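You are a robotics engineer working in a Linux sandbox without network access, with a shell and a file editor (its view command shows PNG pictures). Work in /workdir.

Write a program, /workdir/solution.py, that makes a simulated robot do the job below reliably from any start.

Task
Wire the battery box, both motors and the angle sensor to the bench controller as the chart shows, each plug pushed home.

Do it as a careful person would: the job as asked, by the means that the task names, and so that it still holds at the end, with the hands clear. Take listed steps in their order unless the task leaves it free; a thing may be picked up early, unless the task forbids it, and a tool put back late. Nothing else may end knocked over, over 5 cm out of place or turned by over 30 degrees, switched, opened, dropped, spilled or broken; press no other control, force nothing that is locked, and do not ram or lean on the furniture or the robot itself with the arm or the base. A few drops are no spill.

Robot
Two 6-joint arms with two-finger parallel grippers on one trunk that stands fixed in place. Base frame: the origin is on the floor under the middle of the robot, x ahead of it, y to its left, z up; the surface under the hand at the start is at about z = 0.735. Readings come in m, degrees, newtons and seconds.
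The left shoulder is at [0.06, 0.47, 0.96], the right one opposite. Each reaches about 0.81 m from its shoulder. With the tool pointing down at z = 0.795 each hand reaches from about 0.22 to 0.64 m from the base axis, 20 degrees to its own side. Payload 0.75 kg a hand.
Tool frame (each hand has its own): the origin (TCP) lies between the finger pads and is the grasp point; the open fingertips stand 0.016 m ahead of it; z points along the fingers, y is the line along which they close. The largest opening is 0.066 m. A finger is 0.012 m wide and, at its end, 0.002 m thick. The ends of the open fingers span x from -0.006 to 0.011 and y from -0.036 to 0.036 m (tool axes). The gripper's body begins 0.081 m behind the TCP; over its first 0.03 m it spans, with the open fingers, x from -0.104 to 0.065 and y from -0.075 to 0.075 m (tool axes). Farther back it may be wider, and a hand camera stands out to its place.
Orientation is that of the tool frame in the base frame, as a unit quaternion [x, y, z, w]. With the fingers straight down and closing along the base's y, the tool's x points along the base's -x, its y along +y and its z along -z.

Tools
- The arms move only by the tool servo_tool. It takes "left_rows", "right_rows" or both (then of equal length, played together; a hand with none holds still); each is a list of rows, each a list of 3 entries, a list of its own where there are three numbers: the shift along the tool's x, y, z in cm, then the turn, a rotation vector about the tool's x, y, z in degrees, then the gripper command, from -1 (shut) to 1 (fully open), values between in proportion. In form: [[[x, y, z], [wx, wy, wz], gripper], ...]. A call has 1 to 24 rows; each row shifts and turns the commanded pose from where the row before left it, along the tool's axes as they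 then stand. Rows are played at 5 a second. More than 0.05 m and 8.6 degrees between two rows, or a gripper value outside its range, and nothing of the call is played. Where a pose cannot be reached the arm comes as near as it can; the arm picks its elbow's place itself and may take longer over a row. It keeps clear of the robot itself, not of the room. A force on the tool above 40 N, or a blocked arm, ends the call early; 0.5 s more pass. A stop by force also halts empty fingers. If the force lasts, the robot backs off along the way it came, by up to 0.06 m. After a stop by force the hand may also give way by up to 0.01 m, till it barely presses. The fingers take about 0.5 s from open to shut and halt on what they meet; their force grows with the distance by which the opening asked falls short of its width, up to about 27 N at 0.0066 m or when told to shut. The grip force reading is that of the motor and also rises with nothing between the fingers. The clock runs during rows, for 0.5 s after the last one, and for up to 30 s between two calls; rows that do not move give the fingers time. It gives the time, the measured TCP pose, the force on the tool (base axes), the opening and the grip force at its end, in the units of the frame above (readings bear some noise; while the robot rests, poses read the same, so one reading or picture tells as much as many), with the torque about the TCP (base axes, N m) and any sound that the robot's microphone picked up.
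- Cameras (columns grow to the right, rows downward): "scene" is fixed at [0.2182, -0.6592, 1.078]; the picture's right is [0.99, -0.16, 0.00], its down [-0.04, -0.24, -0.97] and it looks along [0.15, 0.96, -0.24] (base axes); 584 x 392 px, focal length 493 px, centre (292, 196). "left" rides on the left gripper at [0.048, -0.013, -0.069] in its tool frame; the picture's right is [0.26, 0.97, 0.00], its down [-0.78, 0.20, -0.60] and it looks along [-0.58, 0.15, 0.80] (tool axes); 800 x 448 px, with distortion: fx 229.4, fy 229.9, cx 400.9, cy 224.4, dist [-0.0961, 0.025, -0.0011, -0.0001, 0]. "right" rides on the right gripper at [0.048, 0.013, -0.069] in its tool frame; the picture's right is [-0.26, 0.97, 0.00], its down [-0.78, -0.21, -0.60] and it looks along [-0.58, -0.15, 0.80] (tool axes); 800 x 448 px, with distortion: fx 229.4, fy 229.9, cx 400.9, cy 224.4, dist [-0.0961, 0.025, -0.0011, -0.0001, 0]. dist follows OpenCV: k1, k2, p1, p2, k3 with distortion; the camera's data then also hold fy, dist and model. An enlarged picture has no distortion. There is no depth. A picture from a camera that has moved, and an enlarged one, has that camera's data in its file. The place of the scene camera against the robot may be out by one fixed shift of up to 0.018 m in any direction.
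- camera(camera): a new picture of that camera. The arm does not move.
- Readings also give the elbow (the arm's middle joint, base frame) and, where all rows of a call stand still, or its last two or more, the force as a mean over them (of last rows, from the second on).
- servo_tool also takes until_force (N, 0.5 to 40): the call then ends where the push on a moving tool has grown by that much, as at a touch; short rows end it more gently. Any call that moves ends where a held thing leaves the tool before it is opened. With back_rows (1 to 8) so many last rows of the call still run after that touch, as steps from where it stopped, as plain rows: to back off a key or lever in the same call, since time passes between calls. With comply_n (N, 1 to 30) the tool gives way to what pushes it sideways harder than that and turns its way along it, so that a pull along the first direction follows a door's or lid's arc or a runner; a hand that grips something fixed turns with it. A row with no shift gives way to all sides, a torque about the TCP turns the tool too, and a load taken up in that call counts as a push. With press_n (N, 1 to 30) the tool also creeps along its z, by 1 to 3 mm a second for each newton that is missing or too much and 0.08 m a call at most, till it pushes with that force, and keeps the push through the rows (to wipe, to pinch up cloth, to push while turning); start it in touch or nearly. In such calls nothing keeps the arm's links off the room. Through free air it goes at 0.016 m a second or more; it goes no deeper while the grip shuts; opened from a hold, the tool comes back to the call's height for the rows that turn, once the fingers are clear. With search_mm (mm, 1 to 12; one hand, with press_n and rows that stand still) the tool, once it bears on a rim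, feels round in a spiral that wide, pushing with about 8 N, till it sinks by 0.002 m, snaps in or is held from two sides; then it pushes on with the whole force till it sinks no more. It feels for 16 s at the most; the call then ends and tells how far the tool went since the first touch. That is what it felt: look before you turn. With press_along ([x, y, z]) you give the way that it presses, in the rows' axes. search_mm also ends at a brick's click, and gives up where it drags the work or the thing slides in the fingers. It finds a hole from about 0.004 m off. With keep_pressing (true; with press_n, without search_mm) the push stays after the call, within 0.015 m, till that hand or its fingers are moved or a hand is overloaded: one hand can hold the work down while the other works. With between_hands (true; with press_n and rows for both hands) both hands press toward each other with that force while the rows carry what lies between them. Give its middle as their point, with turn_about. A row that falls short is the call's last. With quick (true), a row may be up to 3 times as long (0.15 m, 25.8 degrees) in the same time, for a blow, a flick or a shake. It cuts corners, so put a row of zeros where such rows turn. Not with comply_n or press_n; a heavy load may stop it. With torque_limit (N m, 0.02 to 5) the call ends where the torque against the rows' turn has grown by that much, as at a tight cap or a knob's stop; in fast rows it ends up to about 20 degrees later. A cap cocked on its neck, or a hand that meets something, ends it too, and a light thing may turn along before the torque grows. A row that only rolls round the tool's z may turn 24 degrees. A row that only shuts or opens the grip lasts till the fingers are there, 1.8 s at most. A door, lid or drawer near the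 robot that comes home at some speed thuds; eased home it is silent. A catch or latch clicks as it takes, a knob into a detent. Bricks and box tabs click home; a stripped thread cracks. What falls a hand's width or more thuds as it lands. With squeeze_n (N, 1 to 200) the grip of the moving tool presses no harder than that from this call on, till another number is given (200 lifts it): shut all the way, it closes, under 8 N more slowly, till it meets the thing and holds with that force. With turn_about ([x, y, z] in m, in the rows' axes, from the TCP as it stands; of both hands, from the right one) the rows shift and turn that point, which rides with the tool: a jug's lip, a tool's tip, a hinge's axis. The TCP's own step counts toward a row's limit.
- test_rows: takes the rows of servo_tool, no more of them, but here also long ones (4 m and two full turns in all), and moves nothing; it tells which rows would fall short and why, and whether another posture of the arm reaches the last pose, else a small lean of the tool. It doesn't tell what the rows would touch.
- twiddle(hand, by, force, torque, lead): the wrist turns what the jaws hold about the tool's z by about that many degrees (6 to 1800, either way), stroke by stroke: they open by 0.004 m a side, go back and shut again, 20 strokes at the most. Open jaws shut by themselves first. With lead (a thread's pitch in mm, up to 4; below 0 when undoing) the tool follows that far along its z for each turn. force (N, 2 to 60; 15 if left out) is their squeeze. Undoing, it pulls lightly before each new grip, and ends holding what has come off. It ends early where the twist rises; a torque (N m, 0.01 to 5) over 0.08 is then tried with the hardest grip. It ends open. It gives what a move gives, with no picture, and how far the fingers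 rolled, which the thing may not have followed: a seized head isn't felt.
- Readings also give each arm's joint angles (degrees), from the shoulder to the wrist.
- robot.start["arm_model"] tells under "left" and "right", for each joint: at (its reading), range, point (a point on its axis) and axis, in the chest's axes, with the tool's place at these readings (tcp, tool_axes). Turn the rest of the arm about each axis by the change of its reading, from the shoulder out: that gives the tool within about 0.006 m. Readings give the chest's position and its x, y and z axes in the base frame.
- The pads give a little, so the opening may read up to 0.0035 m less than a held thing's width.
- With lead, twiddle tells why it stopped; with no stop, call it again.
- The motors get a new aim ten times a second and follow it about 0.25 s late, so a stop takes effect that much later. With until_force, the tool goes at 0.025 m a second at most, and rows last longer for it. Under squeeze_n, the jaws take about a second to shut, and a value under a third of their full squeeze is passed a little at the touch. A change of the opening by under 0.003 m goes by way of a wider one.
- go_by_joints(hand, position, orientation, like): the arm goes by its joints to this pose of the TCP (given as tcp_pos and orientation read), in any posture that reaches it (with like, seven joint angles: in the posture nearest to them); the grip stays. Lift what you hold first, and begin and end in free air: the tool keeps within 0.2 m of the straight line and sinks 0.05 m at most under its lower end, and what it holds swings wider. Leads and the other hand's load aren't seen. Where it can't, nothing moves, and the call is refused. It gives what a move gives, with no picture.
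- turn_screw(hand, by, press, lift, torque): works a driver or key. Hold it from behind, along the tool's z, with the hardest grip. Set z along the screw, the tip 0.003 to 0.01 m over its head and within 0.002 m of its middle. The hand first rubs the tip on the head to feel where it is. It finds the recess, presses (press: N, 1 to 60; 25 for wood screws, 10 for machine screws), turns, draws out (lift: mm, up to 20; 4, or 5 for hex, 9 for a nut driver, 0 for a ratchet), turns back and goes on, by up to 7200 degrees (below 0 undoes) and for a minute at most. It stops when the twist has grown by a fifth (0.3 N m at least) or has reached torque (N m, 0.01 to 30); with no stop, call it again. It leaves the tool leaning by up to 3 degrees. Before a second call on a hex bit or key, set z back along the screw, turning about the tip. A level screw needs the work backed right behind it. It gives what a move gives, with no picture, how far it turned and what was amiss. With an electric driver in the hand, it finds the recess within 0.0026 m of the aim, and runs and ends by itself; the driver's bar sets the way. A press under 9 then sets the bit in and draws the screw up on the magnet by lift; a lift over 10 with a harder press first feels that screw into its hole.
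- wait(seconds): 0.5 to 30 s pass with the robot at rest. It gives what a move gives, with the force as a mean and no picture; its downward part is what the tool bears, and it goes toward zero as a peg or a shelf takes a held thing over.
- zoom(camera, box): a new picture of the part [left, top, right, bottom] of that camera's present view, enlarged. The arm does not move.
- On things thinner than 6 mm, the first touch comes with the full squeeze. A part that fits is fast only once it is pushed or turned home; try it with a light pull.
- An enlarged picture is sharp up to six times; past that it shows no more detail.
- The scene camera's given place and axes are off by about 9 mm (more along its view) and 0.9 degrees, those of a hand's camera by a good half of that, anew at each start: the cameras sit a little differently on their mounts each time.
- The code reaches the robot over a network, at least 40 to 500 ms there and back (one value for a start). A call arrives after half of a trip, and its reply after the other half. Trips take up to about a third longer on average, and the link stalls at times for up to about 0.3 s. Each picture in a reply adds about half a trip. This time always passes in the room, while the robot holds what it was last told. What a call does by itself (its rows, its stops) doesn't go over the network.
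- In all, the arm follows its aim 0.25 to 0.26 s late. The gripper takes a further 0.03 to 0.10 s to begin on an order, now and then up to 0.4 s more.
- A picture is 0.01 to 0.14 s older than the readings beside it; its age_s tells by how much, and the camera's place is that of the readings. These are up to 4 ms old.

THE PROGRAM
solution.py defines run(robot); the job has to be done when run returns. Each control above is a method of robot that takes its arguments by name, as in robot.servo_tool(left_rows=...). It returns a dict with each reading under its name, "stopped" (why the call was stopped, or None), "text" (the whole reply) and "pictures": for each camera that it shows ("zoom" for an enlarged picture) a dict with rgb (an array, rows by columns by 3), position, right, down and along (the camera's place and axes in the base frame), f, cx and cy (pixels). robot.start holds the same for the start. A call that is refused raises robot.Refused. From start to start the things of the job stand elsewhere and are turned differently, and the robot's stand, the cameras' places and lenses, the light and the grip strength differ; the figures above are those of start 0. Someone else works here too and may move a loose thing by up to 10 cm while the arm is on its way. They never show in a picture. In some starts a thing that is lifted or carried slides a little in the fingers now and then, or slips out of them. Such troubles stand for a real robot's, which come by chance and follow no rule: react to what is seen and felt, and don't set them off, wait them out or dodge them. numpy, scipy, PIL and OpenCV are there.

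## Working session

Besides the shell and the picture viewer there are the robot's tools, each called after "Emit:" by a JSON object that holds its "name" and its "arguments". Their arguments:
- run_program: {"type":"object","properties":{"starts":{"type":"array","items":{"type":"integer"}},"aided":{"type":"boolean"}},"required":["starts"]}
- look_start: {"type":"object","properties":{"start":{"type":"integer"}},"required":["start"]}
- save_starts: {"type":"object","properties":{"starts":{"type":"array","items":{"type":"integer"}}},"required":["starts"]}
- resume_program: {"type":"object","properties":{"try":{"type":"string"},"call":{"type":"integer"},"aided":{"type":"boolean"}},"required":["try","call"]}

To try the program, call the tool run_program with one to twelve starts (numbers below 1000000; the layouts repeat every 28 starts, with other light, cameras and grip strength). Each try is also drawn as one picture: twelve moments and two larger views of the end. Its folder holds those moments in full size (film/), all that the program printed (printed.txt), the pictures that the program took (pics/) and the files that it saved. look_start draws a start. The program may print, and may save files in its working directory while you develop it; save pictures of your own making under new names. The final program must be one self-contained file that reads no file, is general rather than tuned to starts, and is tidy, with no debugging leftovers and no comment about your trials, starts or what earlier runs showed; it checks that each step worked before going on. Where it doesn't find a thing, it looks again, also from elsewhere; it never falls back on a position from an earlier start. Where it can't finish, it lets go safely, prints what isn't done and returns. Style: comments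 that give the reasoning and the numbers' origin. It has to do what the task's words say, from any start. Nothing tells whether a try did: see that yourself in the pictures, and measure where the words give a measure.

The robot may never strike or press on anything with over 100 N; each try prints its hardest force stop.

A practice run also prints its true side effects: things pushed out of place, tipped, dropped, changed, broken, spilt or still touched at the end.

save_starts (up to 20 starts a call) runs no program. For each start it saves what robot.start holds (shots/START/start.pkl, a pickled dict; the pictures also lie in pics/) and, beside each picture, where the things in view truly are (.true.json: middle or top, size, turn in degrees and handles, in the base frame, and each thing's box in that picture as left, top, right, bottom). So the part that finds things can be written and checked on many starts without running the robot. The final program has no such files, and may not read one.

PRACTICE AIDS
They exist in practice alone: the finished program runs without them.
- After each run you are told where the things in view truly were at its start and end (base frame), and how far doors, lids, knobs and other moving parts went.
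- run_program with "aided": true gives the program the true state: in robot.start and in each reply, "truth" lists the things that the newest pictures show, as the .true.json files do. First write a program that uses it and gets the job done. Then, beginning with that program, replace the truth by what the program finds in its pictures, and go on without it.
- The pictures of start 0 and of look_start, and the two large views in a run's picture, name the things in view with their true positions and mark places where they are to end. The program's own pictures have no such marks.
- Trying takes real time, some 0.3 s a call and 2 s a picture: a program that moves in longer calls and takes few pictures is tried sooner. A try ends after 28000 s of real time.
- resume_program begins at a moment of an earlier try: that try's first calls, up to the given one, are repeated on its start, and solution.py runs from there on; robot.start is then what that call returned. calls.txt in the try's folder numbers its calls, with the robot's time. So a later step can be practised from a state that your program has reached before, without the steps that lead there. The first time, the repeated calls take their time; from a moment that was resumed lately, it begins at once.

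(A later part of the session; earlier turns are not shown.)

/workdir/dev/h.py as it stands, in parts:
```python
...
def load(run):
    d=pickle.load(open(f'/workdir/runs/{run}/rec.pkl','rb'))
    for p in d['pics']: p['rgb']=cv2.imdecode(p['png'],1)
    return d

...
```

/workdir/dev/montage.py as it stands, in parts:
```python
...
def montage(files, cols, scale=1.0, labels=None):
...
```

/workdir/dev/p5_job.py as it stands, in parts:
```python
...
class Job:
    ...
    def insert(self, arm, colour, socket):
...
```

```bash
cd /workdir/dev; cat p3_vision.py
```

```text
# ---------------------------------------------------------------- fitting outlines to pictures

def camera_pose(data):
    axes = Rotation.from_matrix(np.c_[data['right'], data['down'], data['along']]).as_matrix()
    return pose(axes, data['position'])


class Picture:
    """A hand camera's picture. Mount is the camera's pose on the tool; all points are in the tool's frame."""

    def __init__(self, data, mount):
        self.rgb = cv2.GaussianBlur(data['rgb'].astype(np.float32), (0, 0), 0.8)
        self.size = np.array(self.rgb.shape[1::-1])
        self.f = np.array([data['f'], data.get('fy', data['f'])])
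        self.centre = np.array([data['cx'], data['cy']]) - 0.5
        self.dist = data.get('dist')
        self.mount = mount
        self.hidden = np.zeros(self.rgb.shape[:2], np.uint8)

    def project(self, points):
        seen = apply(inv(self.mount), points)
        x = seen[..., :2] / np.maximum(seen[..., 2:], 0.005)
        if self.dist is not None:
            k1, k2, p1, p2, k3 = self.dist
            r2 = np.minimum((x ** 2).sum(-1, keepdims=True), 6.0)
            x = x * (1 + k1 * r2 + k2 * r2 ** 2 + k3 * r2 ** 3 + 2 * (x @ [p2, p1])[..., None]) + r2 * [p2, p1]
        return x * self.f + self.centre

    def ray(self, pixel):
        x = (np.asarray(pixel, float) - self.centre) / self.f
        if self.dist is not None:
            x = cv2.undistortPoints(x.reshape(1, 1, 2), np.eye(3), np.array(self.dist))[0, 0]
        return self.mount[:3, :3] @ np.r_[x, 1]

    def sees(self, pixels, margin=4):
        cells = np.round(pixels).astype(int)
        inside = ((cells >= margin) & (cells < self.size - margin)).all(-1)
        cells = np.clip(cells, 0, self.size - 1)
        return inside & (self.hidden[cells[..., 1], cells[..., 0]] == 0)

    def paint(self, bodies):
        """A mask of convex bodies, each given by its corners."""
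        mask = np.zeros_like(self.hidden)
        for points in bodies:
            cv2.fillConvexPoly(mask, cv2.convexHull(np.round(self.project(np.array(points)) * 4).astype(np.int32)), 1, shift=2)
        return mask

    def hide(self, mask, margin=3):
        self.hidden |= cv2.dilate(mask.astype(np.uint8), np.ones((2 * margin + 1,) * 2))

    def hide_fingers(self, width, sides):
        self.hide(self.paint([finger_section(side, width, a[0]) + finger_section(side, width, b[0])
                              for side in sides for a, b in zip(FINGER, FINGER[1:])]))

    def mask(self, colour):
        hue, saturation, value = np.moveaxis(cv2.cvtColor(self.rgb / 255, cv2.COLOR_RGB2HSV), 2, 0)
        middle, half, least = HUES[colour]
        return ((np.abs((hue - middle + 180) % 360 - 180) < half) & (saturation > least) & (value > 0.14)).astype(np.float32)


@dataclass
class Guess:
    T: np.ndarray  # where a thing is expected in the tool's frame
    sigma: np.ndarray  # how far that may be out, along and about the axes of the pivot
    pivot: np.ndarray

    def varied(self, x):
        return self.pivot @ nudge(x) @ inv(self.pivot) @ self.T

    def variation(self, T):
        return gap(np.eye(4), inv(self.pivot) @ T @ inv(self.T) @ self.pivot)


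@dataclass
class Fit:
    T: np.ndarray  # the thing's pose in the tool's frame
    edges: np.ndarray  # the outline's points that were in view
    good: np.ndarray  # which of them lie on an edge of the picture
    score: float = -np.inf

    @property
    def count(self):
        return self.good.sum()

    @property
    def share(self):
        return self.count / max(1, len(self.good))


def lead_mask(picture):
    return np.max([picture.mask(colour) for colour in WIRING], axis=0)


def lookup(image, pixels):
    pixels = np.asarray(pixels, np.float32)
    return cv2.remap(image, pixels[..., 0], pixels[..., 1], cv2.INTER_LINEAR, borderMode=cv2.BORDER_REPLICATE)


def in_picture(picture, T, edges):
    """The pixels of an outline at pose T, and its outward normals there."""
    points = apply(T, edges[:, :3])
    pixels = picture.project(points)
    along, outward = (picture.project(points + 1e-4 * edges[:, k:k + 3] @ T[:3, :3].T) - pixels for k in (3, 6))
    normals = unit(along)[:, ::-1] * [1, -1]
    return pixels, normals * np.where((outward * normals).sum(1) < 0, -1, 1)[:, None]


def find_edges(picture, pixels, normals, kind, reach, mask):
    """How far along each normal the likeliest edge lies. With a mask, only the rim of that colour counts."""
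    steps = np.arange(-reach - 3, reach + 3.01, 0.25)
    lines = pixels[:, None] + normals[:, None] * steps[:, None]
    slope = 4 * gaussian_filter1d(lookup(picture.rgb, lines), 2, axis=1, order=1)
    strength = np.where((kind == DARK)[:, None], np.maximum(slope.mean(2), 0), np.sqrt((slope ** 2).mean(2)))
    if mask is not None:
        inside = lookup(mask, lines)
        strength = strength * (np.roll(inside, 12, 1) - np.roll(inside, -12, 1) > 0.5)
    # A slope of 1.2 grey levels a pixel lies just above the cameras' grain.
    peak = (strength >= np.roll(strength, 1, 1)) & (strength > np.roll(strength, -1, 1)) & (strength > 1.2)
    value = peak * (np.abs(steps) <= reach) * np.sqrt(strength) * np.exp(-0.5 * (steps / (0.6 * reach)) ** 2) * picture.sees(lines)
    return steps[value.argmax(1)], value.max(1) > 0


def solve(picture, edges, targets, normals, weight, T, guess, tolerance):
    """From T on, the pose near guess that lays the outline on the targets; far targets count less and less."""
    x, sigma = guess.variation(T), guess.sigma

    def misses(x):
        return ((picture.project(apply(guess.varied(x), edges[:, :3])) - targets) * normals).sum(1)

    for _ in range(5):
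        miss = misses(x)
        J = np.array([(misses(x + 1e-6 * e) - miss) / 1e-6 for e in np.eye(6)]).T
        weighted = J.T * weight / (1 + (miss / tolerance) ** 2)
        x = x - np.linalg.solve(weighted @ J + np.diag(sigma ** -2.0), weighted @ miss + x / sigma ** 2)
    return guess.varied(x)


def refine(picture, outline, T, guess, mask=None, reaches=(10, 6, 3, 2)):
    """Draw an outline onto the nearby edges, searching over ever fewer pixels."""
    for reach in reaches:
        edges = outline(apply(inv(T), picture.mount[:3, 3]))
        pixels, normals = in_picture(picture, T, edges)
        seen = picture.sees(pixels)
        edges, pixels, normals = edges[seen], pixels[seen], normals[seen]
        if len(edges) < 8:
            return Fit(guess.T, edges, np.zeros(len(edges), bool))
        distance, found = find_edges(picture, pixels, normals, edges[:, 9], reach, mask)
        targets = pixels + normals * distance[:, None]
        T = solve(picture, edges, targets, normals, found / reach, T, guess, reach / 3)
    good = found & (np.abs(((picture.project(apply(T, edges[:, :3])) - targets) * normals).sum(1)) < 1.2)
    surprise = ((guess.variation(T) / guess.sigma) ** 2).sum()
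    return Fit(T, edges, good, good.sum() - 0.3 * len(good) - 0.5 * surprise)


def edge_directions(picture, mask, shrink):
    """A shrunk picture of the edges' directions, as cosine and sine of the double angle."""
    small = cv2.resize(picture.rgb if mask is None else 100 * mask, None, fx=1 / shrink, fy=1 / shrink, interpolation=cv2.INTER_AREA)
    gx, gy = (np.atleast_3d(cv2.Sobel(small, cv2.CV_32F, dx, 1 - dx) / 8) for dx in (1, 0))
    free = cv2.resize(cv2.dilate(picture.hidden, np.ones((9, 9))), small.shape[1::-1], interpolation=cv2.INTER_NEAREST) == 0
    field = np.dstack([(gx * gx - gy * gy).mean(2), (2 * gx * gy).mean(2)]) * (free / ((gx * gx + gy * gy).mean(2) + 9))[..., None]
    return cv2.GaussianBlur(field.astype(np.float32), (0, 0), 1.0)


def locate(picture, outline, guess, mask=None, tries=32, shrink=4):
    """Find a thing: views of it from the guess's range are slid over the shrunk picture, and the best are refined."""
    fits = [refine(picture, outline, guess.T, guess, mask)]
    edges = outline(apply(inv(guess.T), picture.mount[:3, 3]))
    expected = in_picture(picture, guess.T, edges)[0]
    near = (np.abs(expected / picture.size - 0.5) < 0.65).all(1)
    if near.sum() < 8:
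        return fits[0]
    edges, expected = edges[near], expected[near]
    poses = [guess.T] + [guess.varied(guess.sigma * x) for x in np.random.default_rng(0).normal(size=(tries, 6))]
    views = [in_picture(picture, T, edges) for T in poses]
    slides = np.array([np.median(pixels - expected, 0) for pixels, _ in views])
    span = int(min(2.5 * slides.std(0).max(), 250) / shrink) + 2
    side = 2 * span + 1
    field = np.pad(edge_directions(picture, mask, shrink), ((side, side), (side, side), (0, 0)))
    matches = []
    for T, (pixels, normals), slide in zip(poses, views, slides):
        score = np.zeros((side, side), np.float32)
        for (u, v), (a, b) in zip(np.round((pixels - slide + 0.5) / shrink - 0.5).astype(int) + span + 1, normals):
            if 0 <= u <= field.shape[1] - side and 0 <= v <= field.shape[0] - side:
                score += field[v:v + side, u:u + side] @ np.float32([a * a - b * b, 2 * a * b])
        v, u = np.unravel_index(score.argmax(), score.shape)
        matches.append((score.max(), T, pixels - slide + shrink * (np.array([u, v]) - span), normals))
    for _, T, targets, normals in sorted(matches, key=lambda match: -match[0])[:tries // 6]:
        T = solve(picture, edges, targets, normals, np.full(len(edges), 0.05), T, guess, 1000)
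        fits.append(refine(picture, outline, T, guess, mask))
    best = max(fits, key=lambda fit: fit.score)
    for reaches in ((24, 24, 16, 10, 6, 3, 2), (10, 10, 6, 3, 2), (4, 3, 2)):
        best = max(best, refine(picture, outline, best.T, guess, mask, reaches), key=lambda fit: fit.score)
    return best


def thick_spots(picture, colour, tool, height, radius):
    """Where, on the level plane at that height, the colour is thicker than twice radius; the thickest first."""
    depth = cv2.distanceTransform(((picture.mask(colour) > 0) & (picture.hidden == 0)).astype(np.uint8), cv2.DIST_L2, 5)
    eye = apply(tool, picture.mount[:3, 3])
    spots = []
    for v, u in np.argwhere((depth >= 2) & (depth == cv2.dilate(depth, np.ones((5, 5))))):
        ray = tool[:3, :3] @ picture.ray((u, v))
        if ray[2] < -0.1:
            distance = (height - eye[2]) / ray[2]
            spots.append((depth[v, u] * distance / picture.f[0], eye + distance * ray))
    kept = []
    for thickness, place in sorted(spots, key=lambda spot: -spot[0]):
        if thickness > radius and all(np.linalg.norm(place - other) > 3 * radius + 8 * MM for other in kept):
            kept.append(place)
    return kept


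def find_plug(picture, colour, tool, spot):
    """Fit a plug that lies on the table at spot, whichever way it points."""
    mask = picture.mask(colour)
    free = picture.hidden == 0
    tail = corners(shift(-22 * MM), np.array([9, 3, 3]) * MM)
    ahead = corners(shift(24 * MM), np.array([7, 6, 4]) * MM)
    rim = corners(np.eye(4), BODY + 4 * MM)

    def likeness(T):
        # The body and its cable have the colour; the nose and the table around do not.
        inner = picture.paint([corners(T, BODY), apply(T, tail)]) & free
        outer = picture.paint([apply(T, ahead), apply(T, rim)]) & free & ~inner
        return (2 * mask[inner > 0].sum() - inner.sum() - mask[outer > 0].sum()) / max(1, inner.sum())

    guesses = [inv(tool) @ flat(spot, heading) @ shift(x) for heading in np.arange(0, 360, 15) * DEG for x in (-5 * MM, 0, 5 * MM)]
    guess = max(guesses, key=likeness)
    return locate(picture, plug_outline, Guess(guess, spread(np.array([4, 4, 3]), np.array([3, 3, 7])), guess), mask)
```

```bash
cd /workdir/dev; cat p4_arm.py
```

```text
# ---------------------------------------------------------------- one arm

OPEN = 0.066

# Joints from the waist to the wrist's roll. Friction holds each one still till its aim is SLACK ahead of it;
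# STIFFNESS (N m a radian) is the motor's torque over that lead. Both were measured from the readings.
SLACK = np.array([0.3, 0.55, 0.35, 0.1, 0.1, 0.3]) * DEG
STIFFNESS = np.array([55, 265, 210, 20, 130, 10])


class Arm:
    """Moves are planned in joint angles, so that friction can be made up for joint by joint.

    The angles q are the true ones as far as known: the readings plus the offsets that the camera has shown.
    """

    def __init__(self, robot, side):
        self.robot, self.side = robot, side
        self.outward = 1 if side == 'left' else -1
        start, model = robot.start, robot.start['arm_model'][side]
        chest = pose(np.transpose(start['chest axes']), start['chest position'])
        self.joints = [i for i, (low, high) in enumerate(model['range']) if high > low]
        self.model_angles = np.array(model['at'])[self.joints] * DEG
        self.model_points = apply(chest, np.array(model['point'])[self.joints])
        self.model_axes = unit(np.array(model['axis'])[self.joints] @ chest[:3, :3].T)
        self.model_tool = chest @ pose(Rotation.from_matrix(np.transpose(model['tool_axes'])).as_matrix(), model['tcp'])
        self.offsets = np.zeros(6)
        self.lead = np.zeros(6)  # of the aim over the reading, in the middle of the slack
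        self.opening = OPEN
        self.read(start)
        self.aim = self.reading
        self.view = start['pictures'][side]
        self.mount = inv(self.T) @ camera_pose(self.view)

    def kinematics(self, q):
        """The tool's pose and the Jacobian."""
        T, axes, points = np.eye(4), [], []
        for axis, point, angle in zip(self.model_axes, self.model_points, q - self.model_angles):
            axes.append(T[:3, :3] @ axis)
            points.append(apply(T, point))
            R = rot(axis * angle)
            T = T @ pose(R, point - R @ point)
        T = T @ self.model_tool
        return T, np.vstack([np.cross(axes, T[:3, 3] - points).T, np.transpose(axes)])

    def angles_for(self, T, q=None):
        """Joint angles for a pose, near q or else with the elbow up; None where it is out of reach."""
        if q is None:
            x, y, _ = apply(T, [0, 0, -0.2]) - self.model_points[1]
            waist = -self.outward * np.arctan2(y, x)
            q = np.array([waist, 25 * DEG, 95 * DEG, 0, 60 * DEG, waist])
        for _ in range(30):
            there, J = self.kinematics(q)
            error = gap(there, T)
            if np.abs(error).max() < 1e-6:
                return q
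            step = np.linalg.solve(J.T @ J + 1e-6 * np.eye(6), J.T @ error)
            q = q + step / max(1, np.abs(step).max() / 0.3)
        return None

    def ease(self, T):
        """Degrees to spare at a pose, before the elbow or the wrist is too straight or a joint is near its end."""
        q = self.angles_for(T)
        if q is None:
            return -90
        _, shoulder, elbow, forearm, wrist, roll = (q - self.offsets) / DEG
        return min(2 * (67 - shoulder), elbow - 25, 165 - elbow, 130 - abs(forearm), wrist - 12, 120 - wrist, 165 - abs(roll))

    @property
    def q(self):
        return self.reading + self.offsets

    @property
    def T(self):
        return self.kinematics(self.q)[0]

    def read(self, reply):
        # The joint readings are rounded to 0.1 degrees, a millimetre at the tool; its pose is read finer.
        tool = pose(Rotation.from_quat(reply[self.side + '_orientation']).as_matrix(), reply[self.side + '_tcp_pos'])
        rounded = np.array(reply[self.side + '_joint angles'])[self.joints] * DEG
        exact = self.angles_for(tool, rounded)
        self.reading = rounded if exact is None else exact
        self.width = reply[self.side + '_width']
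        self.force = np.array(reply[self.side + '_wrist_force'])

    def play(self, aims, rest=1, motion=None):
        """One row for each of these aims of the motors, then rest rows that stand still. Gives the reply's text."""
        grip = 2 * self.opening / OPEN - 1
        poses = [self.kinematics(aim)[0] for aim in [self.aim] + aims + aims[-1:] * rest]
        steps = [gap(np.eye(4), inv(a) @ b) for a, b in zip(poses, poses[1:])]
        rows = [[(100 * step[:3]).tolist(), (step[3:] / DEG).tolist(), grip] for step in steps]
        before, text = self.reading, ''
        for first in range(0, len(rows), 24):
            reply = self.robot.servo_tool(**{self.side + '_rows': rows[first:first + 24]})
            self.read(reply)
            text += reply['text']
            if reply['stopped'] or 'out of reach' in reply['text']:
                # After that the rows count from where the tool has got to.
                self.aim = self.reading
                raise Trouble(f"the {self.side} arm was stopped: {reply['stopped'] or 'out of reach'}")
        self.aim = aims[-1]
        moved, ahead = self.reading - before if motion is None else motion, self.aim - self.reading
        self.lead = np.where(np.abs(moved) > 0.15 * DEG, ahead - np.sign(moved) * SLACK, np.clip(self.lead, ahead - SLACK, ahead + SLACK))
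        return text

    def aim_for(self, q, motion):
        """The aim that brings the joints to q while they turn in the sense of motion."""
        return q - self.offsets + self.lead + SLACK * np.clip(motion / (0.1 * DEG), -1, 1)

    def move(self, *poses, stride=0.035):
        """Go through the poses, at most stride and 7 degrees a row, straight in the joint angles."""
        aims, q = [self.aim], self.q
        for T in poses:
            goal = self.angles_for(T)
            if goal is None:
                raise Trouble(f'a pose is out of reach of the {self.side} arm')
            a, b = self.aim_for(q, goal - q), self.aim_for(goal, goal - q)
            way = [self.kinematics(a + (b - a) * share)[0] for share in np.linspace(0, 1, 5)]
            longest = np.max([np.linalg.norm(gap(A, B).reshape(2, 3), axis=1) for A, B in zip(way, way[1:])], 0)
            count = int(4 * max(longest / [stride, 7 * DEG])) + 1
            # The first aim only takes up the slack, so that all joints set off together.
            aims += self.between(aims[-1], a) + [a + (b - a) * k / count for k in range(1, count + 1)]
            q, motion = goal, goal - q
        self.play(aims[1:], motion=motion if len(poses) > 1 else None)

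    def travel(self, T, *then, stride=0.035):
        """Go to T on a nearly straight line, and on through the further poses."""
        start = self.T
        way = gap(start, T)
        shares = np.linspace(0, 1, int(np.linalg.norm(way[:3]) / 0.08) + 2)[1:-1]
        stops = [pose(rot(share * way[3:]) @ start[:3, :3], start[:3, 3] + share * way[:3]) for share in shares]
        self.move(*[stop for stop in stops if self.ease(stop) > 0], T, *then, stride=stride)

    def press(self, T, ahead, force, rows=2):
        """Aim at pose T, on the way to pose ahead, and so much beyond it that the tool gives that force (base axes)."""
        q = self.angles_for(T, self.q)
        aim = self.aim_for(q, self.angles_for(ahead, q) - self.q) + self.kinematics(q)[1][:3].T @ force / STIFFNESS
        lead, start = self.lead, self.aim
        text = self.play([start + (aim - start) * k / rows for k in range(1, rows + 1)])
        if np.any(force):
            self.lead = lead
        return text

    def between(self, a, b):
        count = int(np.abs(b - a).max() / (2 * DEG)) + 1
        return [a + (b - a) * k / count for k in range(1, count + 1)]

    def settle(self, T, tolerance, tries=4):
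        for _ in range(tries):
            self.move(T, stride=0.012)
            if np.linalg.norm(gap(self.T, T)[:3]) < tolerance:
                break

    def set_opening(self, opening):
        self.opening = opening
        self.play([self.aim], rest=3)

    def look(self, points=None, fingers=(-1, 1)):
        """A picture, enlarged (up to the six times that are sharp) on the given points of the tool's frame."""
        if points is None:
            data = self.robot.camera(camera=self.side)['pictures'][self.side]
        else:
            whole = Picture(self.view, self.mount)
            pixels = np.clip(whole.project(points), 0, whole.size)
            half = whole.size / 2 * np.clip(((np.ptp(pixels, axis=0) + 20) / whole.size).max(), 1 / 6, 1)
            middle = np.clip((pixels.min(0) + pixels.max(0)) / 2, half, whole.size - half)
            box = [int(round(v)) for v in np.r_[middle - half, middle + half]]
            data = self.robot.zoom(camera=self.side, box=box)['pictures']['zoom']
        picture = Picture(data, self.mount)
        picture.hide_fingers(self.width, fingers)
        return picture
```

```bash
cd /workdir/dev; cat p5_job.py; cat h.py
```

```text
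# ---------------------------------------------------------------- the job

# A plug lies level on the table and goes level into its socket, so the tool's tilt is chosen once for both.
# Under 8 degrees the fingers would meet the device's front; over 40 the camera would meet the leads.
TILTS = np.arange(8, 41, 4) * DEG
ENOUGH_EASE = 6
PICK_OPENING = 0.030  # 7 mm on each side of the plug
RELEASE_OPENING = 0.025  # clears a neighbour 34 mm away
HELD_WIDTH = (0.0138, 0.0168)  # a plug is 16 mm wide, and the pads give by about 1 mm


def grasp_pose(tilt):
    """The tool's pose in a plug's frame. The fingertips stay 5 mm over the table, so as not to pinch a cable."""
    R = leaning(tilt)
    tip = np.array([-7 + tilt / DEG / 10, 0, -2]) * MM
    return pose(R, tip - R @ finger_corner(0, 0, 0, True, False))


def between_fingers(T):
    """A plug's pose in the tool's frame once the fingers have centred it and turned it flat to their pads."""
    return pose(rot([0, np.arctan2(-T[2, 0], T[0, 0]), 0]), T[:3, 3] * [1, 0, 1])


@dataclass
class Plan:
    ease: float
    arm: Arm
    tilt: float


class Job:
    def __init__(self, robot):
        self.arms = [Arm(robot, 'right'), Arm(robot, 'left')]
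        self.row = None
        self.sightings = []  # of the row: arm, joint readings, the row's pose in the tool's frame
        self.home = set()  # sockets whose plug is home
        self.held = {}  # for an arm that holds a plug, its pose in the tool's frame

    # ---- getting one's bearings

    def lookout(self, arm, x=0.27, y=0.26):
        """A pose from which the camera sees leads and devices past the fingers, and where the other arm is free."""
        return pose(rot([0, 0, -arm.outward * 18 * DEG]) @ leaning(14 * DEG), (x, arm.outward * y, TABLE + 0.27))

    def find_mount(self, arm):
        """The camera sits some millimetres off its given place: find it from the dark fingers over the light table."""
        for x, y in ((0.25, 0.2), (0.22, 0.26), (0.3, 0.15), (0.2, 0.16)):
            arm.travel(pose(leaning(0), (x, arm.outward * y, TABLE + 0.2)))
            edges = finger_outline(arm.width)
            picture = arm.look(np.r_[edges[:, :3], corners(shift(z=0.016), [0.02, 0.04, 0])], fingers=())
            fit = locate(picture, lambda eye: edges, Guess(IDENTITY, spread(4, 0.3), IDENTITY), tries=48)
            if fit.share > 0.8:
                arm.mount = inv(fit.T) @ arm.mount
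                return
        raise Trouble(f'the {arm.side} camera does not make out the fingers')

    def find_row(self, arm):
        """Find the devices, from where they were seen before or from the purple sensor at their end."""
        for place in ((0.27, 0.26), (0.32, 0.15), (0.33, 0.33), (0.22, 0.2)):
            arm.travel(self.lookout(arm, *place))
            picture = arm.look()
            guesses = [] if self.row is None else [self.row]
            for x, y, _ in thick_spots(picture, 'purple', arm.T, TABLE + 0.035, 8 * MM)[:3]:
                guesses.append(shift(x - 0.015, y - SOCKETS['angle sensor'] * MM, TABLE))
            for guess in guesses:
                fit = locate(picture, row_outline, Guess(inv(arm.T) @ guess, spread(12, 3.5), IDENTITY), tries=72, shrink=2)
                if fit.count > 200 and fit.share > 0.65:
                    self.learn(arm, fit.T)
                    return
        raise Trouble(f'the {arm.side} camera does not find the devices')

    def learn(self, arm, seen):
        """Fit the row's place on the table and the offsets of all joints to every sighting so far."""
        self.sightings.append((arm, arm.reading, seen))
        start = arm.T @ seen if self.row is None else self.row

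        def unpack(x):
            return flat((x[0], x[1], TABLE), x[2]), dict(zip(self.arms, x[3:].reshape(2, 6)))

        def misses(x):
            # Play in the joints leaves about 2 mm and 0.6 degrees that no offset explains.
            row, offsets = unpack(x)
            seen = [gap(a.kinematics(q + offsets[a])[0], row @ inv(T)) / spread(2, 0.6) for a, q, T in self.sightings]
            return np.concatenate(seen + [x[3:] / (1.5 * DEG)])

        x = least_squares(misses, np.r_[start[:2, 3], heading_of(start), np.zeros(12)], loss='soft_l1').x
        self.row, offsets = unpack(x)
        for a in self.arms:
            a.offsets = offsets[a]

    # ---- finding plugs

    def spots(self, arm, picture, colour):
        """Where a picture shows something as thick as a plug on the table before the devices."""
        for socket in self.home & set(WIRING[colour]):
            picture.hide(picture.paint([corners(inv(arm.T) @ self.row @ seat_pose(socket), BODY + 6 * MM)]))
        spots = thick_spots(picture, colour, arm.T, TABLE + BODY[2], 5 * MM)
        # Other parts, some of them red, lie from half a metre to the left of the controller on.
        return [spot for spot in spots if (np.abs(apply(inv(self.row), spot)[:2] + [0.2, 0]) < [0.2, 0.5]).all()]

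    def plug_near(self, arm, colour, place, reach):
        """Look closely at a place. Gives the picture and the fit of the plug that lies there, or None."""
        picture = arm.look(corners(inv(arm.T) @ shift(*place), [0.035, 0.035, 0.01]))
        for spot in sorted(self.spots(arm, picture, colour), key=lambda spot: np.linalg.norm(spot - place))[:2]:
            if np.linalg.norm(spot - place) < reach:
                fit = find_plug(picture, colour, arm.T, spot)
                if fit.share > 0.55 and fit.count > 55:
                    return picture, fit
        return picture, None

    def survey(self, colour, wanted):
        """The poses of a lead's loose plugs, from the right to the left."""
        middle = np.mean([(self.row @ socket_pose(socket))[1, 3] for socket in WIRING[colour]])
        arms = sorted(self.arms, key=lambda arm: -arm.outward * middle)
        plugs = []
        for place in ((0.27, 0.26), (0.2, 0.16), (0.38, 0.2)):
            for arm in arms:
                if np.linalg.norm(gap(arm.T, self.lookout(arm, *place))[:3]) > 0.02:
                    arm.travel(self.lookout(arm, *place))
                for spot in self.spots(arm, arm.look(), colour)[:4]:
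                    if len(plugs) < wanted and all(np.linalg.norm(spot - plug[:3, 3]) > 0.022 for plug in plugs):
                        fit = self.plug_near(arm, colour, spot, 0.02)[1]
                        if fit is not None:
                            plug = arm.T @ fit.T
                            plugs.append(flat((*plug[:2, 3], TABLE + BODY[2]), heading_of(plug)))
                if place != (0.27, 0.26):
                    arm.travel(self.lookout(arm))
                if len(plugs) == wanted:
                    break
            if plugs:
                return sorted(plugs, key=lambda plug: plug[1, 3])
        raise Trouble(f'no loose {colour} plug is to be seen')

    # ---- choosing hand and tilt

    def ease(self, arm, plug, tilt):
        """How easily a hand holds a plug at that pose, and lifts it from there, with its fingers clear of the devices."""
        T = plug @ grasp_pose(tilt)
        if self.clearance(T, RELEASE_OPENING) < 1.5 * MM:
            return -90
        return min(arm.ease(T), arm.ease(shift(-0.015, 0, 0.05) @ T))

    def clearance(self, T, opening):
        """The distance from the fingers to the devices' fronts."""
        points = apply(inv(self.row) @ T, [p for side in (-1, 1) for up in range(0, 70, 4) for p in finger_section(side, opening, up)])
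        return -np.max(points[:, 0], where=points[:, 2] < 0.058, initial=-1)

    def plan(self, plug, goal, arms=None):
        """The best hand and tilt to take a plug from one pose to another; a moderate tilt sees the most."""
        plans = []
        for arm in arms or self.arms:
            for tilt in TILTS:
                ease = self.ease(arm, goal, tilt)
                plans.append(Plan(min(ease, self.ease(arm, plug, tilt)) if ease > 0 else ease, arm, tilt))
        return max(plans, key=lambda plan: min(plan.ease, 20) - 0.25 * abs(plan.tilt / DEG - 20))

    def free_place(self, colour, plug, worth):
        """A bare place on the table to lay a plug down, within the lead's length and as near and worthy as may be."""
        arm = max(self.arms, key=lambda arm: arm.outward * plug[1, 3])
        picture = arm.look()
        leads = lead_mask(picture) + picture.hidden
        anchors = [(self.row @ socket_pose(socket))[:3, 3] for socket in self.home & set(WIRING[colour])]
        places = []
        for x in np.arange(0.28, self.row[0, 3] - 0.09, 0.03):
            for y in np.arange(-0.3, 0.31, 0.02):
                place = flat((x, y, TABLE + BODY[2]), 0)
                patch = picture.paint([corners(inv(arm.T) @ place, [0.035, 0.025, 0.007])]) > 0
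                if patch.any() and all(np.linalg.norm(place[:3, 3] - anchor) < 0.32 for anchor in anchors):
                    places.append((100 * leads[patch].mean() + 30 * np.linalg.norm(gap(plug, place)[:3]), place))
        best, best_value = None, -np.inf
        for cost, place in sorted(places, key=lambda pair: pair[0]):
            if 15 - cost < best_value:
                break
            value = min(worth(place), 15)
            if value > 0 and value - cost > best_value:
                best, best_value = place, value - cost
        if best is None:
            raise Trouble(f'there is no place to hand the {colour} plug over')
        return best

    # ---- handling a plug

    def pick(self, arm, colour, plug, tilt):
        grasp = grasp_pose(tilt)
        arm.opening = PICK_OPENING
        arm.travel(shift(-0.02, 0, 0.09) @ plug @ grasp, shift(z=0.045) @ plug @ grasp)
        fit = self.plug_near(arm, colour, plug[:3, 3], 0.035)[1]
        if fit is None or abs(gap(plug, arm.T @ fit.T)[5]) > 25 * DEG:
            raise Trouble(f'the {colour} plug no longer lies where it was seen')
        plug = arm.T @ fit.T
        arm.settle(shift(z=0.02) @ plug @ grasp, 2.5 * MM, 3)
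        arm.settle(shift(z=0.003) @ plug @ grasp, 2 * MM, 2)
        self.grip(arm, colour, plug, grasp)
        arm.move(shift(-0.015, 0, 0.05) @ arm.T, stride=0.02)

    def grip(self, arm, colour, plug, grasp):
        """The open fingers stand around the plug: take a last look, and shut them."""
        seen = inv(arm.T) @ plug
        picture = arm.look(corners(seen, [0.028, 0.014, 0.01]))
        fit = locate(picture, plug_outline, Guess(seen, spread(1.5, 1.5), seen), picture.mask(colour))
        if fit.share < 0.5:
            raise Trouble(f'the {colour} plug is not seen between the fingers')
        plug = arm.T @ fit.T
        arm.settle(plug @ grasp, 1.3 * MM, 3)
        held = between_fingers(inv(arm.T) @ plug)
        arm.set_opening(0)
        if not HELD_WIDTH[0] < arm.width < HELD_WIDTH[1]:
            raise Trouble(f'the fingers shut to {arm.width / MM:.1f} mm, which is not the width of the {colour} plug')
        self.held[arm] = held

    def lay_down(self, arm, place):
        T = place @ inv(self.held[arm])
        arm.travel(shift(z=0.045) @ T, stride=0.025)
        arm.move(shift(z=0.012) @ T, stride=0.015)
        arm.move(T, stride=0.008)
        self.let_go(arm)

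    def let_go(self, arm):
        self.held.pop(arm, None)
        arm.set_opening(RELEASE_OPENING)
        arm.move(shift(z=0.02) @ arm.T @ shift(z=-0.03), stride=0.015)

    def sight(self, arm, colour, socket, row, sigma, half):
        """Fit both the held plug, which may have slid, and the socket before it. Gives the row in the tool's frame."""
        seen, held = inv(arm.T) @ row, self.held[arm]
        near = np.sign(arm.mount[1, 3])
        picture = arm.look(np.r_[corners(seen @ socket_pose(socket), [0, half, 0.025]), corners(held, BODY)], fingers=[near])
        plug = locate(picture, plug_outline, Guess(held, spread(np.array([2, 0.4, 2]), np.array([0.8, 4, 0.8])), held), picture.mask(colour))
        if plug.count < 35:
            raise Trouble(f'the {colour} plug is not seen in the fingers')
        self.held[arm] = plug.T
        nose = NOSE[colour] / 2
        picture.hide(picture.paint([corners(plug.T, BODY), corners(plug.T @ shift(BODY[0] + nose), [nose, 0.006, 0.004])]))
        picture.hide_fingers(arm.width, [-near])
        fit = locate(picture, lambda eye: row_outline(eye, socket), Guess(seen, sigma, IDENTITY))
        rim = np.linalg.norm(fit.edges[:, :3] - socket_pose(socket)[:3, 3], axis=1) < 0.01
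        return fit.T if fit.share > 0.6 and fit.good[rim].sum() >= max(20, 0.6 * rim.sum()) else None

    def insert(self, arm, colour, socket):
        row, nose = self.row, NOSE[colour]

        def tool(depth, y=0.0, z=0.0):
            """The tool's pose that puts the tip of the plug's nose at that place in the socket's frame."""
            return row @ seat_pose(socket) @ shift(depth - nose, y, z) @ inv(self.held[arm])

        def tip():
            return apply(inv(row @ socket_pose(socket)) @ arm.T @ self.held[arm], [BODY[0] + nose, 0, 0])

        # The camera sits to one side and sees the socket through the gap between the fingers only from that side.
        aside = arm.mount[1, 3]
        arm.travel(tool(-0.045, 0.8 * aside, 0.035), stride=0.025)
        for y, z in ((0.8 * aside, 0.004), (1.3 * aside, -0.004), (0.3 * aside, 0.012)):
            arm.move(tool(-0.035, y, z), stride=0.015)
            seen = self.sight(arm, colour, socket, row, spread(6, 2.5), 0.12)
            if seen is not None:
                break
        else:
            raise Trouble(f'socket {socket} is not seen')
        self.learn(arm, seen)
        row = arm.T @ seen

        # The nose's chamfer finds the socket from 2.5 mm off. Height is the least sure, so further tries vary it.
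        for lift in np.array([0, 0, 1.5, -1.5, 0]) * MM:
            if arm.ease(tool(nose)) < -5 or self.clearance(self.row @ inv(row) @ tool(nose), 2 * BODY[1]) < 0:
                raise Trouble(f'the {colour} plug has slid too far in the fingers')
            arm.settle(tool(-0.013, 0.4 * aside, -0.002), 2 * MM, 2)
            seen = self.sight(arm, colour, socket, row, spread(2, 1), 0.05)
            if seen is None:
                continue
            row = arm.T @ seen
            forward = row[:3, 0]
            for depth in np.array([-11, -8, -5, -2]) * MM:
                arm.press(tool(depth, z=lift), tool(depth + 2 * MM, z=lift), 0 * forward, rows=1)
            if np.linalg.norm(tip()[1:] - [0, lift]) < 2 * MM:
                for depth, force in ((3 * MM, 2), (6 * MM, 4), (7 * MM, 5)):
                    if tip()[0] < 4 * MM:
                        arm.press(tool(depth, z=lift), tool(depth + 2 * MM, z=lift), force * forward)
                if tip()[0] > 3 * MM and self.push_home(arm, tool(nose), forward):
                    self.home.add(socket)
                    self.let_go(arm)
                    return
            arm.move(tool(-0.008, *tip()[1:]), stride=0.005)
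        raise Trouble(f'the {colour} plug does not go into socket {socket}')

    def push_home(self, arm, T, forward):
        """Push ever harder till the plug snaps in, then try it with a light pull."""
        beyond = shift(*(2 * MM * forward)) @ T
        for force in (5, 8, 11, 14, 17, 20):
            if 'snap' in arm.press(T, beyond, force * forward):
                break
        arm.press(T, beyond, 8 * forward)
        depth = (arm.T[:3, 3] - T[:3, 3]) @ forward
        arm.press(T, T, -4 * forward)
        arm.press(T, T, 1e-3 * forward)
        return depth > -2.5 * MM and (arm.T[:3, 3] - T[:3, 3]) @ forward > depth - 2 * MM

    def connect(self, colour):
        """Put one more plug of this lead into its socket, or lay it where a hand that reaches the socket can take it."""
        sockets = sorted(set(WIRING[colour]) - self.home, key=SOCKETS.get)
        plugs = self.survey(colour, len(sockets))
        pairs = zip(plugs, sockets) if len(plugs) == len(sockets) else [(plugs[0], socket) for socket in sockets]
        options = [(self.plan(plug, self.row @ seat_pose(socket)), plug, socket) for plug, socket in pairs]
        plan, plug, socket = max(options, key=lambda o: min(o[0].ease, ENOUGH_EASE) + o[1][0, 3])
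        seat = self.row @ seat_pose(socket)
        best = self.plan(seat, seat)
        if plan.ease >= min(ENOUGH_EASE, best.ease) and plan.ease > -5:
            self.pick(plan.arm, colour, plug, plan.tilt)
            self.insert(plan.arm, colour, socket)
        else:
            def worth(place):
                onward = self.plan(place, seat, [best.arm]).ease + max(0, 15 - best.ease)
                return min(onward, self.plan(plug, place).ease) if onward > 0 else onward
            place = self.free_place(colour, plug, worth)
            plan = self.plan(plug, place)
            self.pick(plan.arm, colour, plug, plan.tilt)
            self.lay_down(plan.arm, place)
        self.retire(plan.arm)

    def retire(self, arm):
        """Let go safely of whatever is held and go back up to the lookout."""
        if arm in self.held and arm.width > HELD_WIDTH[0] / 2:
            plug = arm.T @ self.held[arm]
            back = shift(*(min(0, -0.08 - apply(inv(self.row), plug[:3, 3])[0]) * self.row[:3, 0]))
            arm.move(back @ arm.T, stride=0.01)
            self.lay_down(arm, flat((*(back @ plug)[:2, 3], TABLE + BODY[2]), heading_of(plug)))
        elif arm.opening == 0 or arm.T[2, 3] < TABLE + 0.06:
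            self.let_go(arm)
        if np.linalg.norm(gap(arm.T, self.lookout(arm))[:3]) > 0.02:
            arm.travel(shift(-0.03, 0, 0.04) @ arm.T) if arm.T[2, 3] < TABLE + 0.12 else None
            arm.opening = OPEN
            arm.travel(self.lookout(arm))

    def wire(self):
        for arm in sorted(self.arms, key=lambda arm: -arm.outward * arm.T[1, 3]):
            self.find_mount(arm)
        for arm in self.arms:
            self.find_row(arm)
        setbacks = dict.fromkeys(WIRING, 0)
        for _ in range(30):
            left = [colour for colour in WIRING if set(WIRING[colour]) - self.home]
            if not left:
                return
            # In the chart's order; a lead that gives trouble waits, as another may be lying on it.
            colour = min(left, key=lambda colour: setbacks[colour] // 2)
            try:
                self.connect(colour)
            except Trouble as trouble:
                print(f'Trying again: {trouble}.')
                setbacks[colour] += 1
                for arm in self.arms:
                    self.retire(arm)


def run(robot):
    job = Job(robot)
    job.wire()
    print('Home:', sorted(job.home))
"""development harness: logs and overlays around sol.py"""
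import sol, cv2, pickle, sys, time, numpy as np
from sol import *
np.set_printoptions(precision=1, suppress=True, linewidth=200)
S6=np.r_[[1000]*3,[57.3]*3]
LOG=None; STATE=dict(n=0,calls=0,t=0); REC=[]
def log(*a):
    global LOG
    if LOG is None: LOG=open('log.txt','w')
    print(f"[{STATE['calls']}]",*a,file=LOG,flush=True)
def show(pic,fit=None,im=None):
    if im is None:
        im=(255*(np.clip(pic.rgb[:,:,::-1],0,255)/255)**0.8).astype(np.uint8).copy()
        cv2.drawContours(im,cv2.findContours(pic.hidden,cv2.RETR_LIST,cv2.CHAIN_APPROX_SIMPLE)[0],-1,(0,160,255),1)
    if fit is not None and len(fit.edges):
        for u,g in zip(pic.project(apply(fit.T,fit.edges[:,:3])),fit.good):
            cv2.circle(im,tuple(np.round(np.clip(u,-1e3,2e3)*16).astype(int)),18,(255,255,0) if g else (255,0,255),-1,cv2.LINE_AA,4)
    return im
def install(robot):
    for name in ('servo_tool','camera','zoom','wait','go_by_joints'):
        def wrap(f):
            def g(**k):
                r=f(**k); STATE['calls']+=1; STATE['reply']=r
                extra=[l for l in r.get('text','').split('\n') if l.startswith(('heard','stopped','left hand','right hand'))]
                if extra or r.get('stopped'): log('   !',r['stopped'],extra)
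                return r
            return g
        setattr(robot,name,wrap(getattr(robot,name)))
    locate0=sol.locate
    def locate(pic,outline,guess,mask=None,**k):
        f=locate0(pic,outline,guess,mask,**k); STATE['n']+=1
        who=sys._getframe(1).f_code.co_name
        pic.im=show(pic,f,getattr(pic,'im',None)); cv2.imwrite(f"v{STATE['calls']:03d}.jpg",pic.im)
        log(f'  {who}: {f.count}/{len(f.good)} change',guess.variation(f.T)*S6)
        return f
    sol.locate=locate
    look0=Arm.look
    def look(s,*a,**k):
        p=look0(s,*a,**k); r=STATE['reply']; d=list(r['pictures'].values())[0]
        d={k:v for k,v in d.items() if k!='rgb'}; d['png']=cv2.imencode('.jpg',list(r['pictures'].values())[0]['rgb'],[cv2.IMWRITE_JPEG_QUALITY,97])[1]
        REC.append(dict(d,call=STATE['calls'],who=sys._getframe(1).f_code.co_name,side=s.side,mount=s.mount,T=s.T,reading=s.reading,width=s.width,truth=r.get('truth')))
        return p
    Arm.look=look
def dump(**k): pickle.dump(dict(k,pics=REC),open('rec.pkl','wb'))
def load(run):
    d=pickle.load(open(f'/workdir/runs/{run}/rec.pkl','rb'))
    for p in d['pics']: p['rgb']=cv2.imdecode(p['png'],1)
    return d

def trace(cls,name,after=None):
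    f=getattr(cls,name)
    def fmt(x):
        if isinstance(x,Arm): return x.side
        if isinstance(x,Plan): return f'({x.arm.side} tilt {x.tilt/DEG:.0f} ease {x.ease:.0f})'
        if isinstance(x,np.ndarray) and x.shape==(4,4): return f'{np.round(x[:3,3]*1000).astype(int)}@{heading_of(x)/DEG:.0f}'
        if isinstance(x,list): return str([fmt(v) for v in x])
        if isinstance(x,float): return f'{x:.3f}'
        return 'fn' if callable(x) else str(x)
    def g(s,*a,**k):
        if after is None: log(name,*[fmt(x) for x in a])
        try: r=f(s,*a,**k)
        except Trouble as t: log('TROUBLE in',name,t); raise
        if after is not None: after(s,a,r,fmt)
        return r
    setattr(cls,name,g)
def main(robot):
    install(robot); jobs=[]
    init=Job.__init__
    def keep(s,*a): init(s,*a); jobs.append(s)
    Job.__init__=keep
    for n in ('connect','pick','insert','lay_down'): trace(Job,n)
    trace(Job,'survey',lambda s,a,r,fmt: log('survey ->',fmt(r)))
    trace(Job,'grip',lambda s,a,r,fmt: log('  width',a[0].width,'held off',gap(IDENTITY,a[3]@s.held[a[0]])*S6,'F',a[0].force))
    trace(Job,'learn',lambda s,a,r,fmt: log('  row',fmt(s.row),a[0].offsets/DEG))
    trace(Job,'push_home',lambda s,a,r,fmt: log('  pushed',r,gap(a[1],a[0].T)*S6,'q',a[0].reading/DEG))
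    trace(Arm,'press',lambda s,a,r,fmt: log('     press',round(float(a[2][0]),1),gap(a[0],s.T)*S6,'F',s.force))
    try: sol.run(robot)
    finally: dump(row=jobs[0].row,first=[(a.side,q,T) for a,q,T in jobs[0].sightings]); log('end',time.process_time())
```

```bash
cd /workdir; ls; ls shots; ls shots/0 shots/0/pics; ls runs; cat dev/montage.py; python3 -c "
import json;print(json.dumps(json.load(open('shots/0/pics/000_scene.true.json')))[:3000])"
```

```text
dev
pics
runs
shots
solution.py
start0
view
0
1
10
11
12
13
14
15
16
17
18
19
2
20
21
22
23
24
25
26
27
3
4
5
6
7
8
9
shots/0:
pics
start.pkl

shots/0/pics:
000_left.json
000_left.png
000_left.true.json
000_right.json
000_right.png
000_right.true.json
000_scene.json
000_scene.png
000_scene.true.json
002_start1
004_start0
005_start0
006_start18
006_start3
007_start0
008_start0
009_start0
009_start3
010_start0
010_start10
010_start22
010_start26
011_start0
012_start0
013_start0
import sys, cv2, numpy as np
def montage(files, cols, scale=1.0, labels=None):
    ims=[cv2.imread(f) if isinstance(f,str) else f for f in files]
    ims=[cv2.resize(i,None,fx=scale,fy=scale,interpolation=cv2.INTER_AREA if scale<1 else cv2.INTER_CUBIC) for i in ims]
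    h=max(i.shape[0] for i in ims); w=max(i.shape[1] for i in ims)
    rows=(len(ims)+cols-1)//cols
    out=np.zeros((rows*h,cols*w,3),np.uint8)
    for k,i in enumerate(ims):
        r,c=divmod(k,cols)
        out[r*h:r*h+i.shape[0],c*w:c*w+i.shape[1]]=i
        lab=labels[k] if labels else (files[k] if isinstance(files[k],str) else '')
        cv2.putText(out,lab[-40:],(c*w+3,r*h+14),0,0.45,(0,255,255),1)
    return out
if __name__=='__main__':
    out,cols,scale=sys.argv[1],int(sys.argv[2]),float(sys.argv[3])
    cv2.imwrite(out,montage(sys.argv[4:],cols,scale))
{"time_s": 0.0, "things": [{"name": "red lead", "centre": [0.343, 0.463, 0.738], "corners": [[0.297, 0.424, 0.737], [0.405, 0.39, 0.742], [0.435, 0.49, 0.742], [0.309, 0.515, 0.737]], "top_z": 0.742, "box": [252, 214, 312, 231]}, {"name": "red plug", "centre": [0.456, 0.483, 0.742], "size": [0.016, 0.014, 0.048], "yaw": -107.0, "tilt": 90, "foot_top_z": [0.735, 0.749], "box": [312, 212, 331, 219]}, {"name": "red plug", "centre": [0.425, 0.384, 0.742], "size": [0.016, 0.014, 0.048], "yaw": -107.0, "tilt": 90, "foot_top_z": [0.735, 0.749], "box": [306, 224, 328, 232]}, {"name": "yellow lead", "centre": [0.251, 0.174, 0.738], "corners": [[0.199, 0.144, 0.737], [0.322, 0.11, 0.742], [0.339, 0.212, 0.742], [0.209, 0.215, 0.737]], "top_z": 0.742, "box": [208, 258, 289, 288]}, {"name": "yellow plug", "centre": [0.362, 0.208, 0.742], "size": [0.016, 0.014, 0.051], "yaw": -99.0, "tilt": 90, "foot_top_z": [0.735, 0.749], "box": [289, 254, 316, 263]}, {"name": "yellow plug", "centre": [0.345, 0.106, 0.742], "size": [0.016, 0.014, 0.051], "yaw": -99.0, "tilt": 90, "foot_top_z": [0.735, 0.749], "box": [287, 276, 318, 287]}, {"name": "blue lead", "centre": [0.328, 0.069, 0.742], "corners": [[0.28, 0.11, 0.742], [0.281, 0.04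, 0.746], [0.416, 0.018, 0.742], [0.402, 0.121, 0.742]], "top_z": 0.749, "box": [255, 275, 357, 307]}, {"name": "blue plug", "centre": [0.44, 0.021, 0.742], "size": [0.016, 0.014, 0.051], "yaw": -82.0, "tilt": 90, "foot_top_z": [0.735, 0.749], "box": [356, 293, 388, 307]}, {"name": "blue plug", "centre": [0.425, 0.124, 0.742], "size": [0.016, 0.014, 0.051], "yaw": -82.0, "tilt": 90, "foot_top_z": [0.735, 0.749], "box": [332, 268, 360, 280]}, {"name": "green lead", "centre": [0.239, -0.086, 0.738], "corners": [[0.184, -0.056, 0.737], [0.217, -0.143, 0.737], [0.333, -0.099, 0.742], [0.29, -0.005, 0.742]], "top_z": 0.742, "box": [197, 315, 319, 383]}, {"name": "green plug", "centre": [0.355, -0.089, 0.742], "size": [0.016, 0.014, 0.051], "yaw": -65.0, "tilt": 90, "foot_top_z": [0.735, 0.749], "box": [318, 333, 352, 353]}, {"name": "green plug", "centre": [0.311, 0.005, 0.742], "size": [0.016, 0.014, 0.051], "yaw": -65.0, "tilt": 90, "foot_top_z": [0.735, 0.749], "box": [276, 303, 307, 320]}, {"name": "wiring chart", "centre": [0.733, 0.064, 0.868], "size": [0.42, 0.193, 0.265], "yaw": -89.0, "tilt": 0, "foot_top_z": [0.735, 1.0], "box": [426, 113, 584, 352]}, {"name": "fork post", "centre": [0.354, 0.605, 0.8], "size": [0.018, 0.032, 0.111], "yaw": -90.0, "tilt": 0, "foot_top_z": [0.745, 0.856], "box": [267, 161, 281, 200]}]}
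```

```bash
cd /workdir; cat > dev/top.py <<'E'
import json,cv2,numpy as np,sys
sys.path.insert(0,'/workdir/dev')
from montage import montage
COL={'red':(0,0,255),'yellow':(0,200,220),'blue':(255,80,0),'green':(0,170,0)}
def px(x,y): return (int((0.6-y)*450),int((0.62-x)*450))
def draw(things):
    im=np.full((220,540,3),255,np.uint8)
    cv2.line(im,px(.19,.6),px(.19,-.6),(150,150,150)); cv2.line(im,px(.15,0),px(.62,0),(220,220,220))
    for t in things:
        n=t['name']; c=COL.get(n.split()[0])
        if 'corners' in t and c:
            cv2.polylines(im,[np.array([px(*p[:2]) for p in t['corners']])],False,c,1)
        elif n.endswith('plug') and c:
            a=np.radians(t['yaw']+90); x,y=t['centre'][:2]; d=np.array([np.cos(a),np.sin(a)])*0.024
            cv2.line(im,px(x-d[0],y-d[1]),px(x+d[0],y+d[1]),c,6)
        elif 'size' in t:
            x,y=t['centre'][:2]; a=np.radians(t['yaw']); s=t['size']
            u=np.array([np.cos(a),np.sin(a)])*s[0]/2; v=np.array([-np.sin(a),np.cos(a)])*s[1]/2
            cv2.polylines(im,[np.array([px(*(np.array([x,y])+i*u+j*v)) for i,j in((1,1),(1,-1),(-1,-1),(-1,1))])],True,(60,60,60),1)
    return im
if __name__=='__main__':
    ims=[];names=set()
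    for s in range(28):
        things={}
        for cam in ('scene','left','right'):
            for t in json.load(open(f'shots/{s}/pics/000_{cam}.true.json'))['things']:
                things[(t['name'],tuple(t.get('centre',t.get('top',[0]))))]=t; names.add(t['name'])
        ims.append(draw(things.values()))
    print(names)
    cv2.imwrite('view/m.jpg',montage(ims,4,0.85,[str(i) for i in range(28)]))
E
python3 dev/top.py
```

```text
{'throwing ball', 'boom extension', 'yellow lead', 'blue plug', 'red plug', 'green lead', 'yellow plug', 'red lead', 'blue lead', 'green plug', 'wiring chart', 'fork post'}
```

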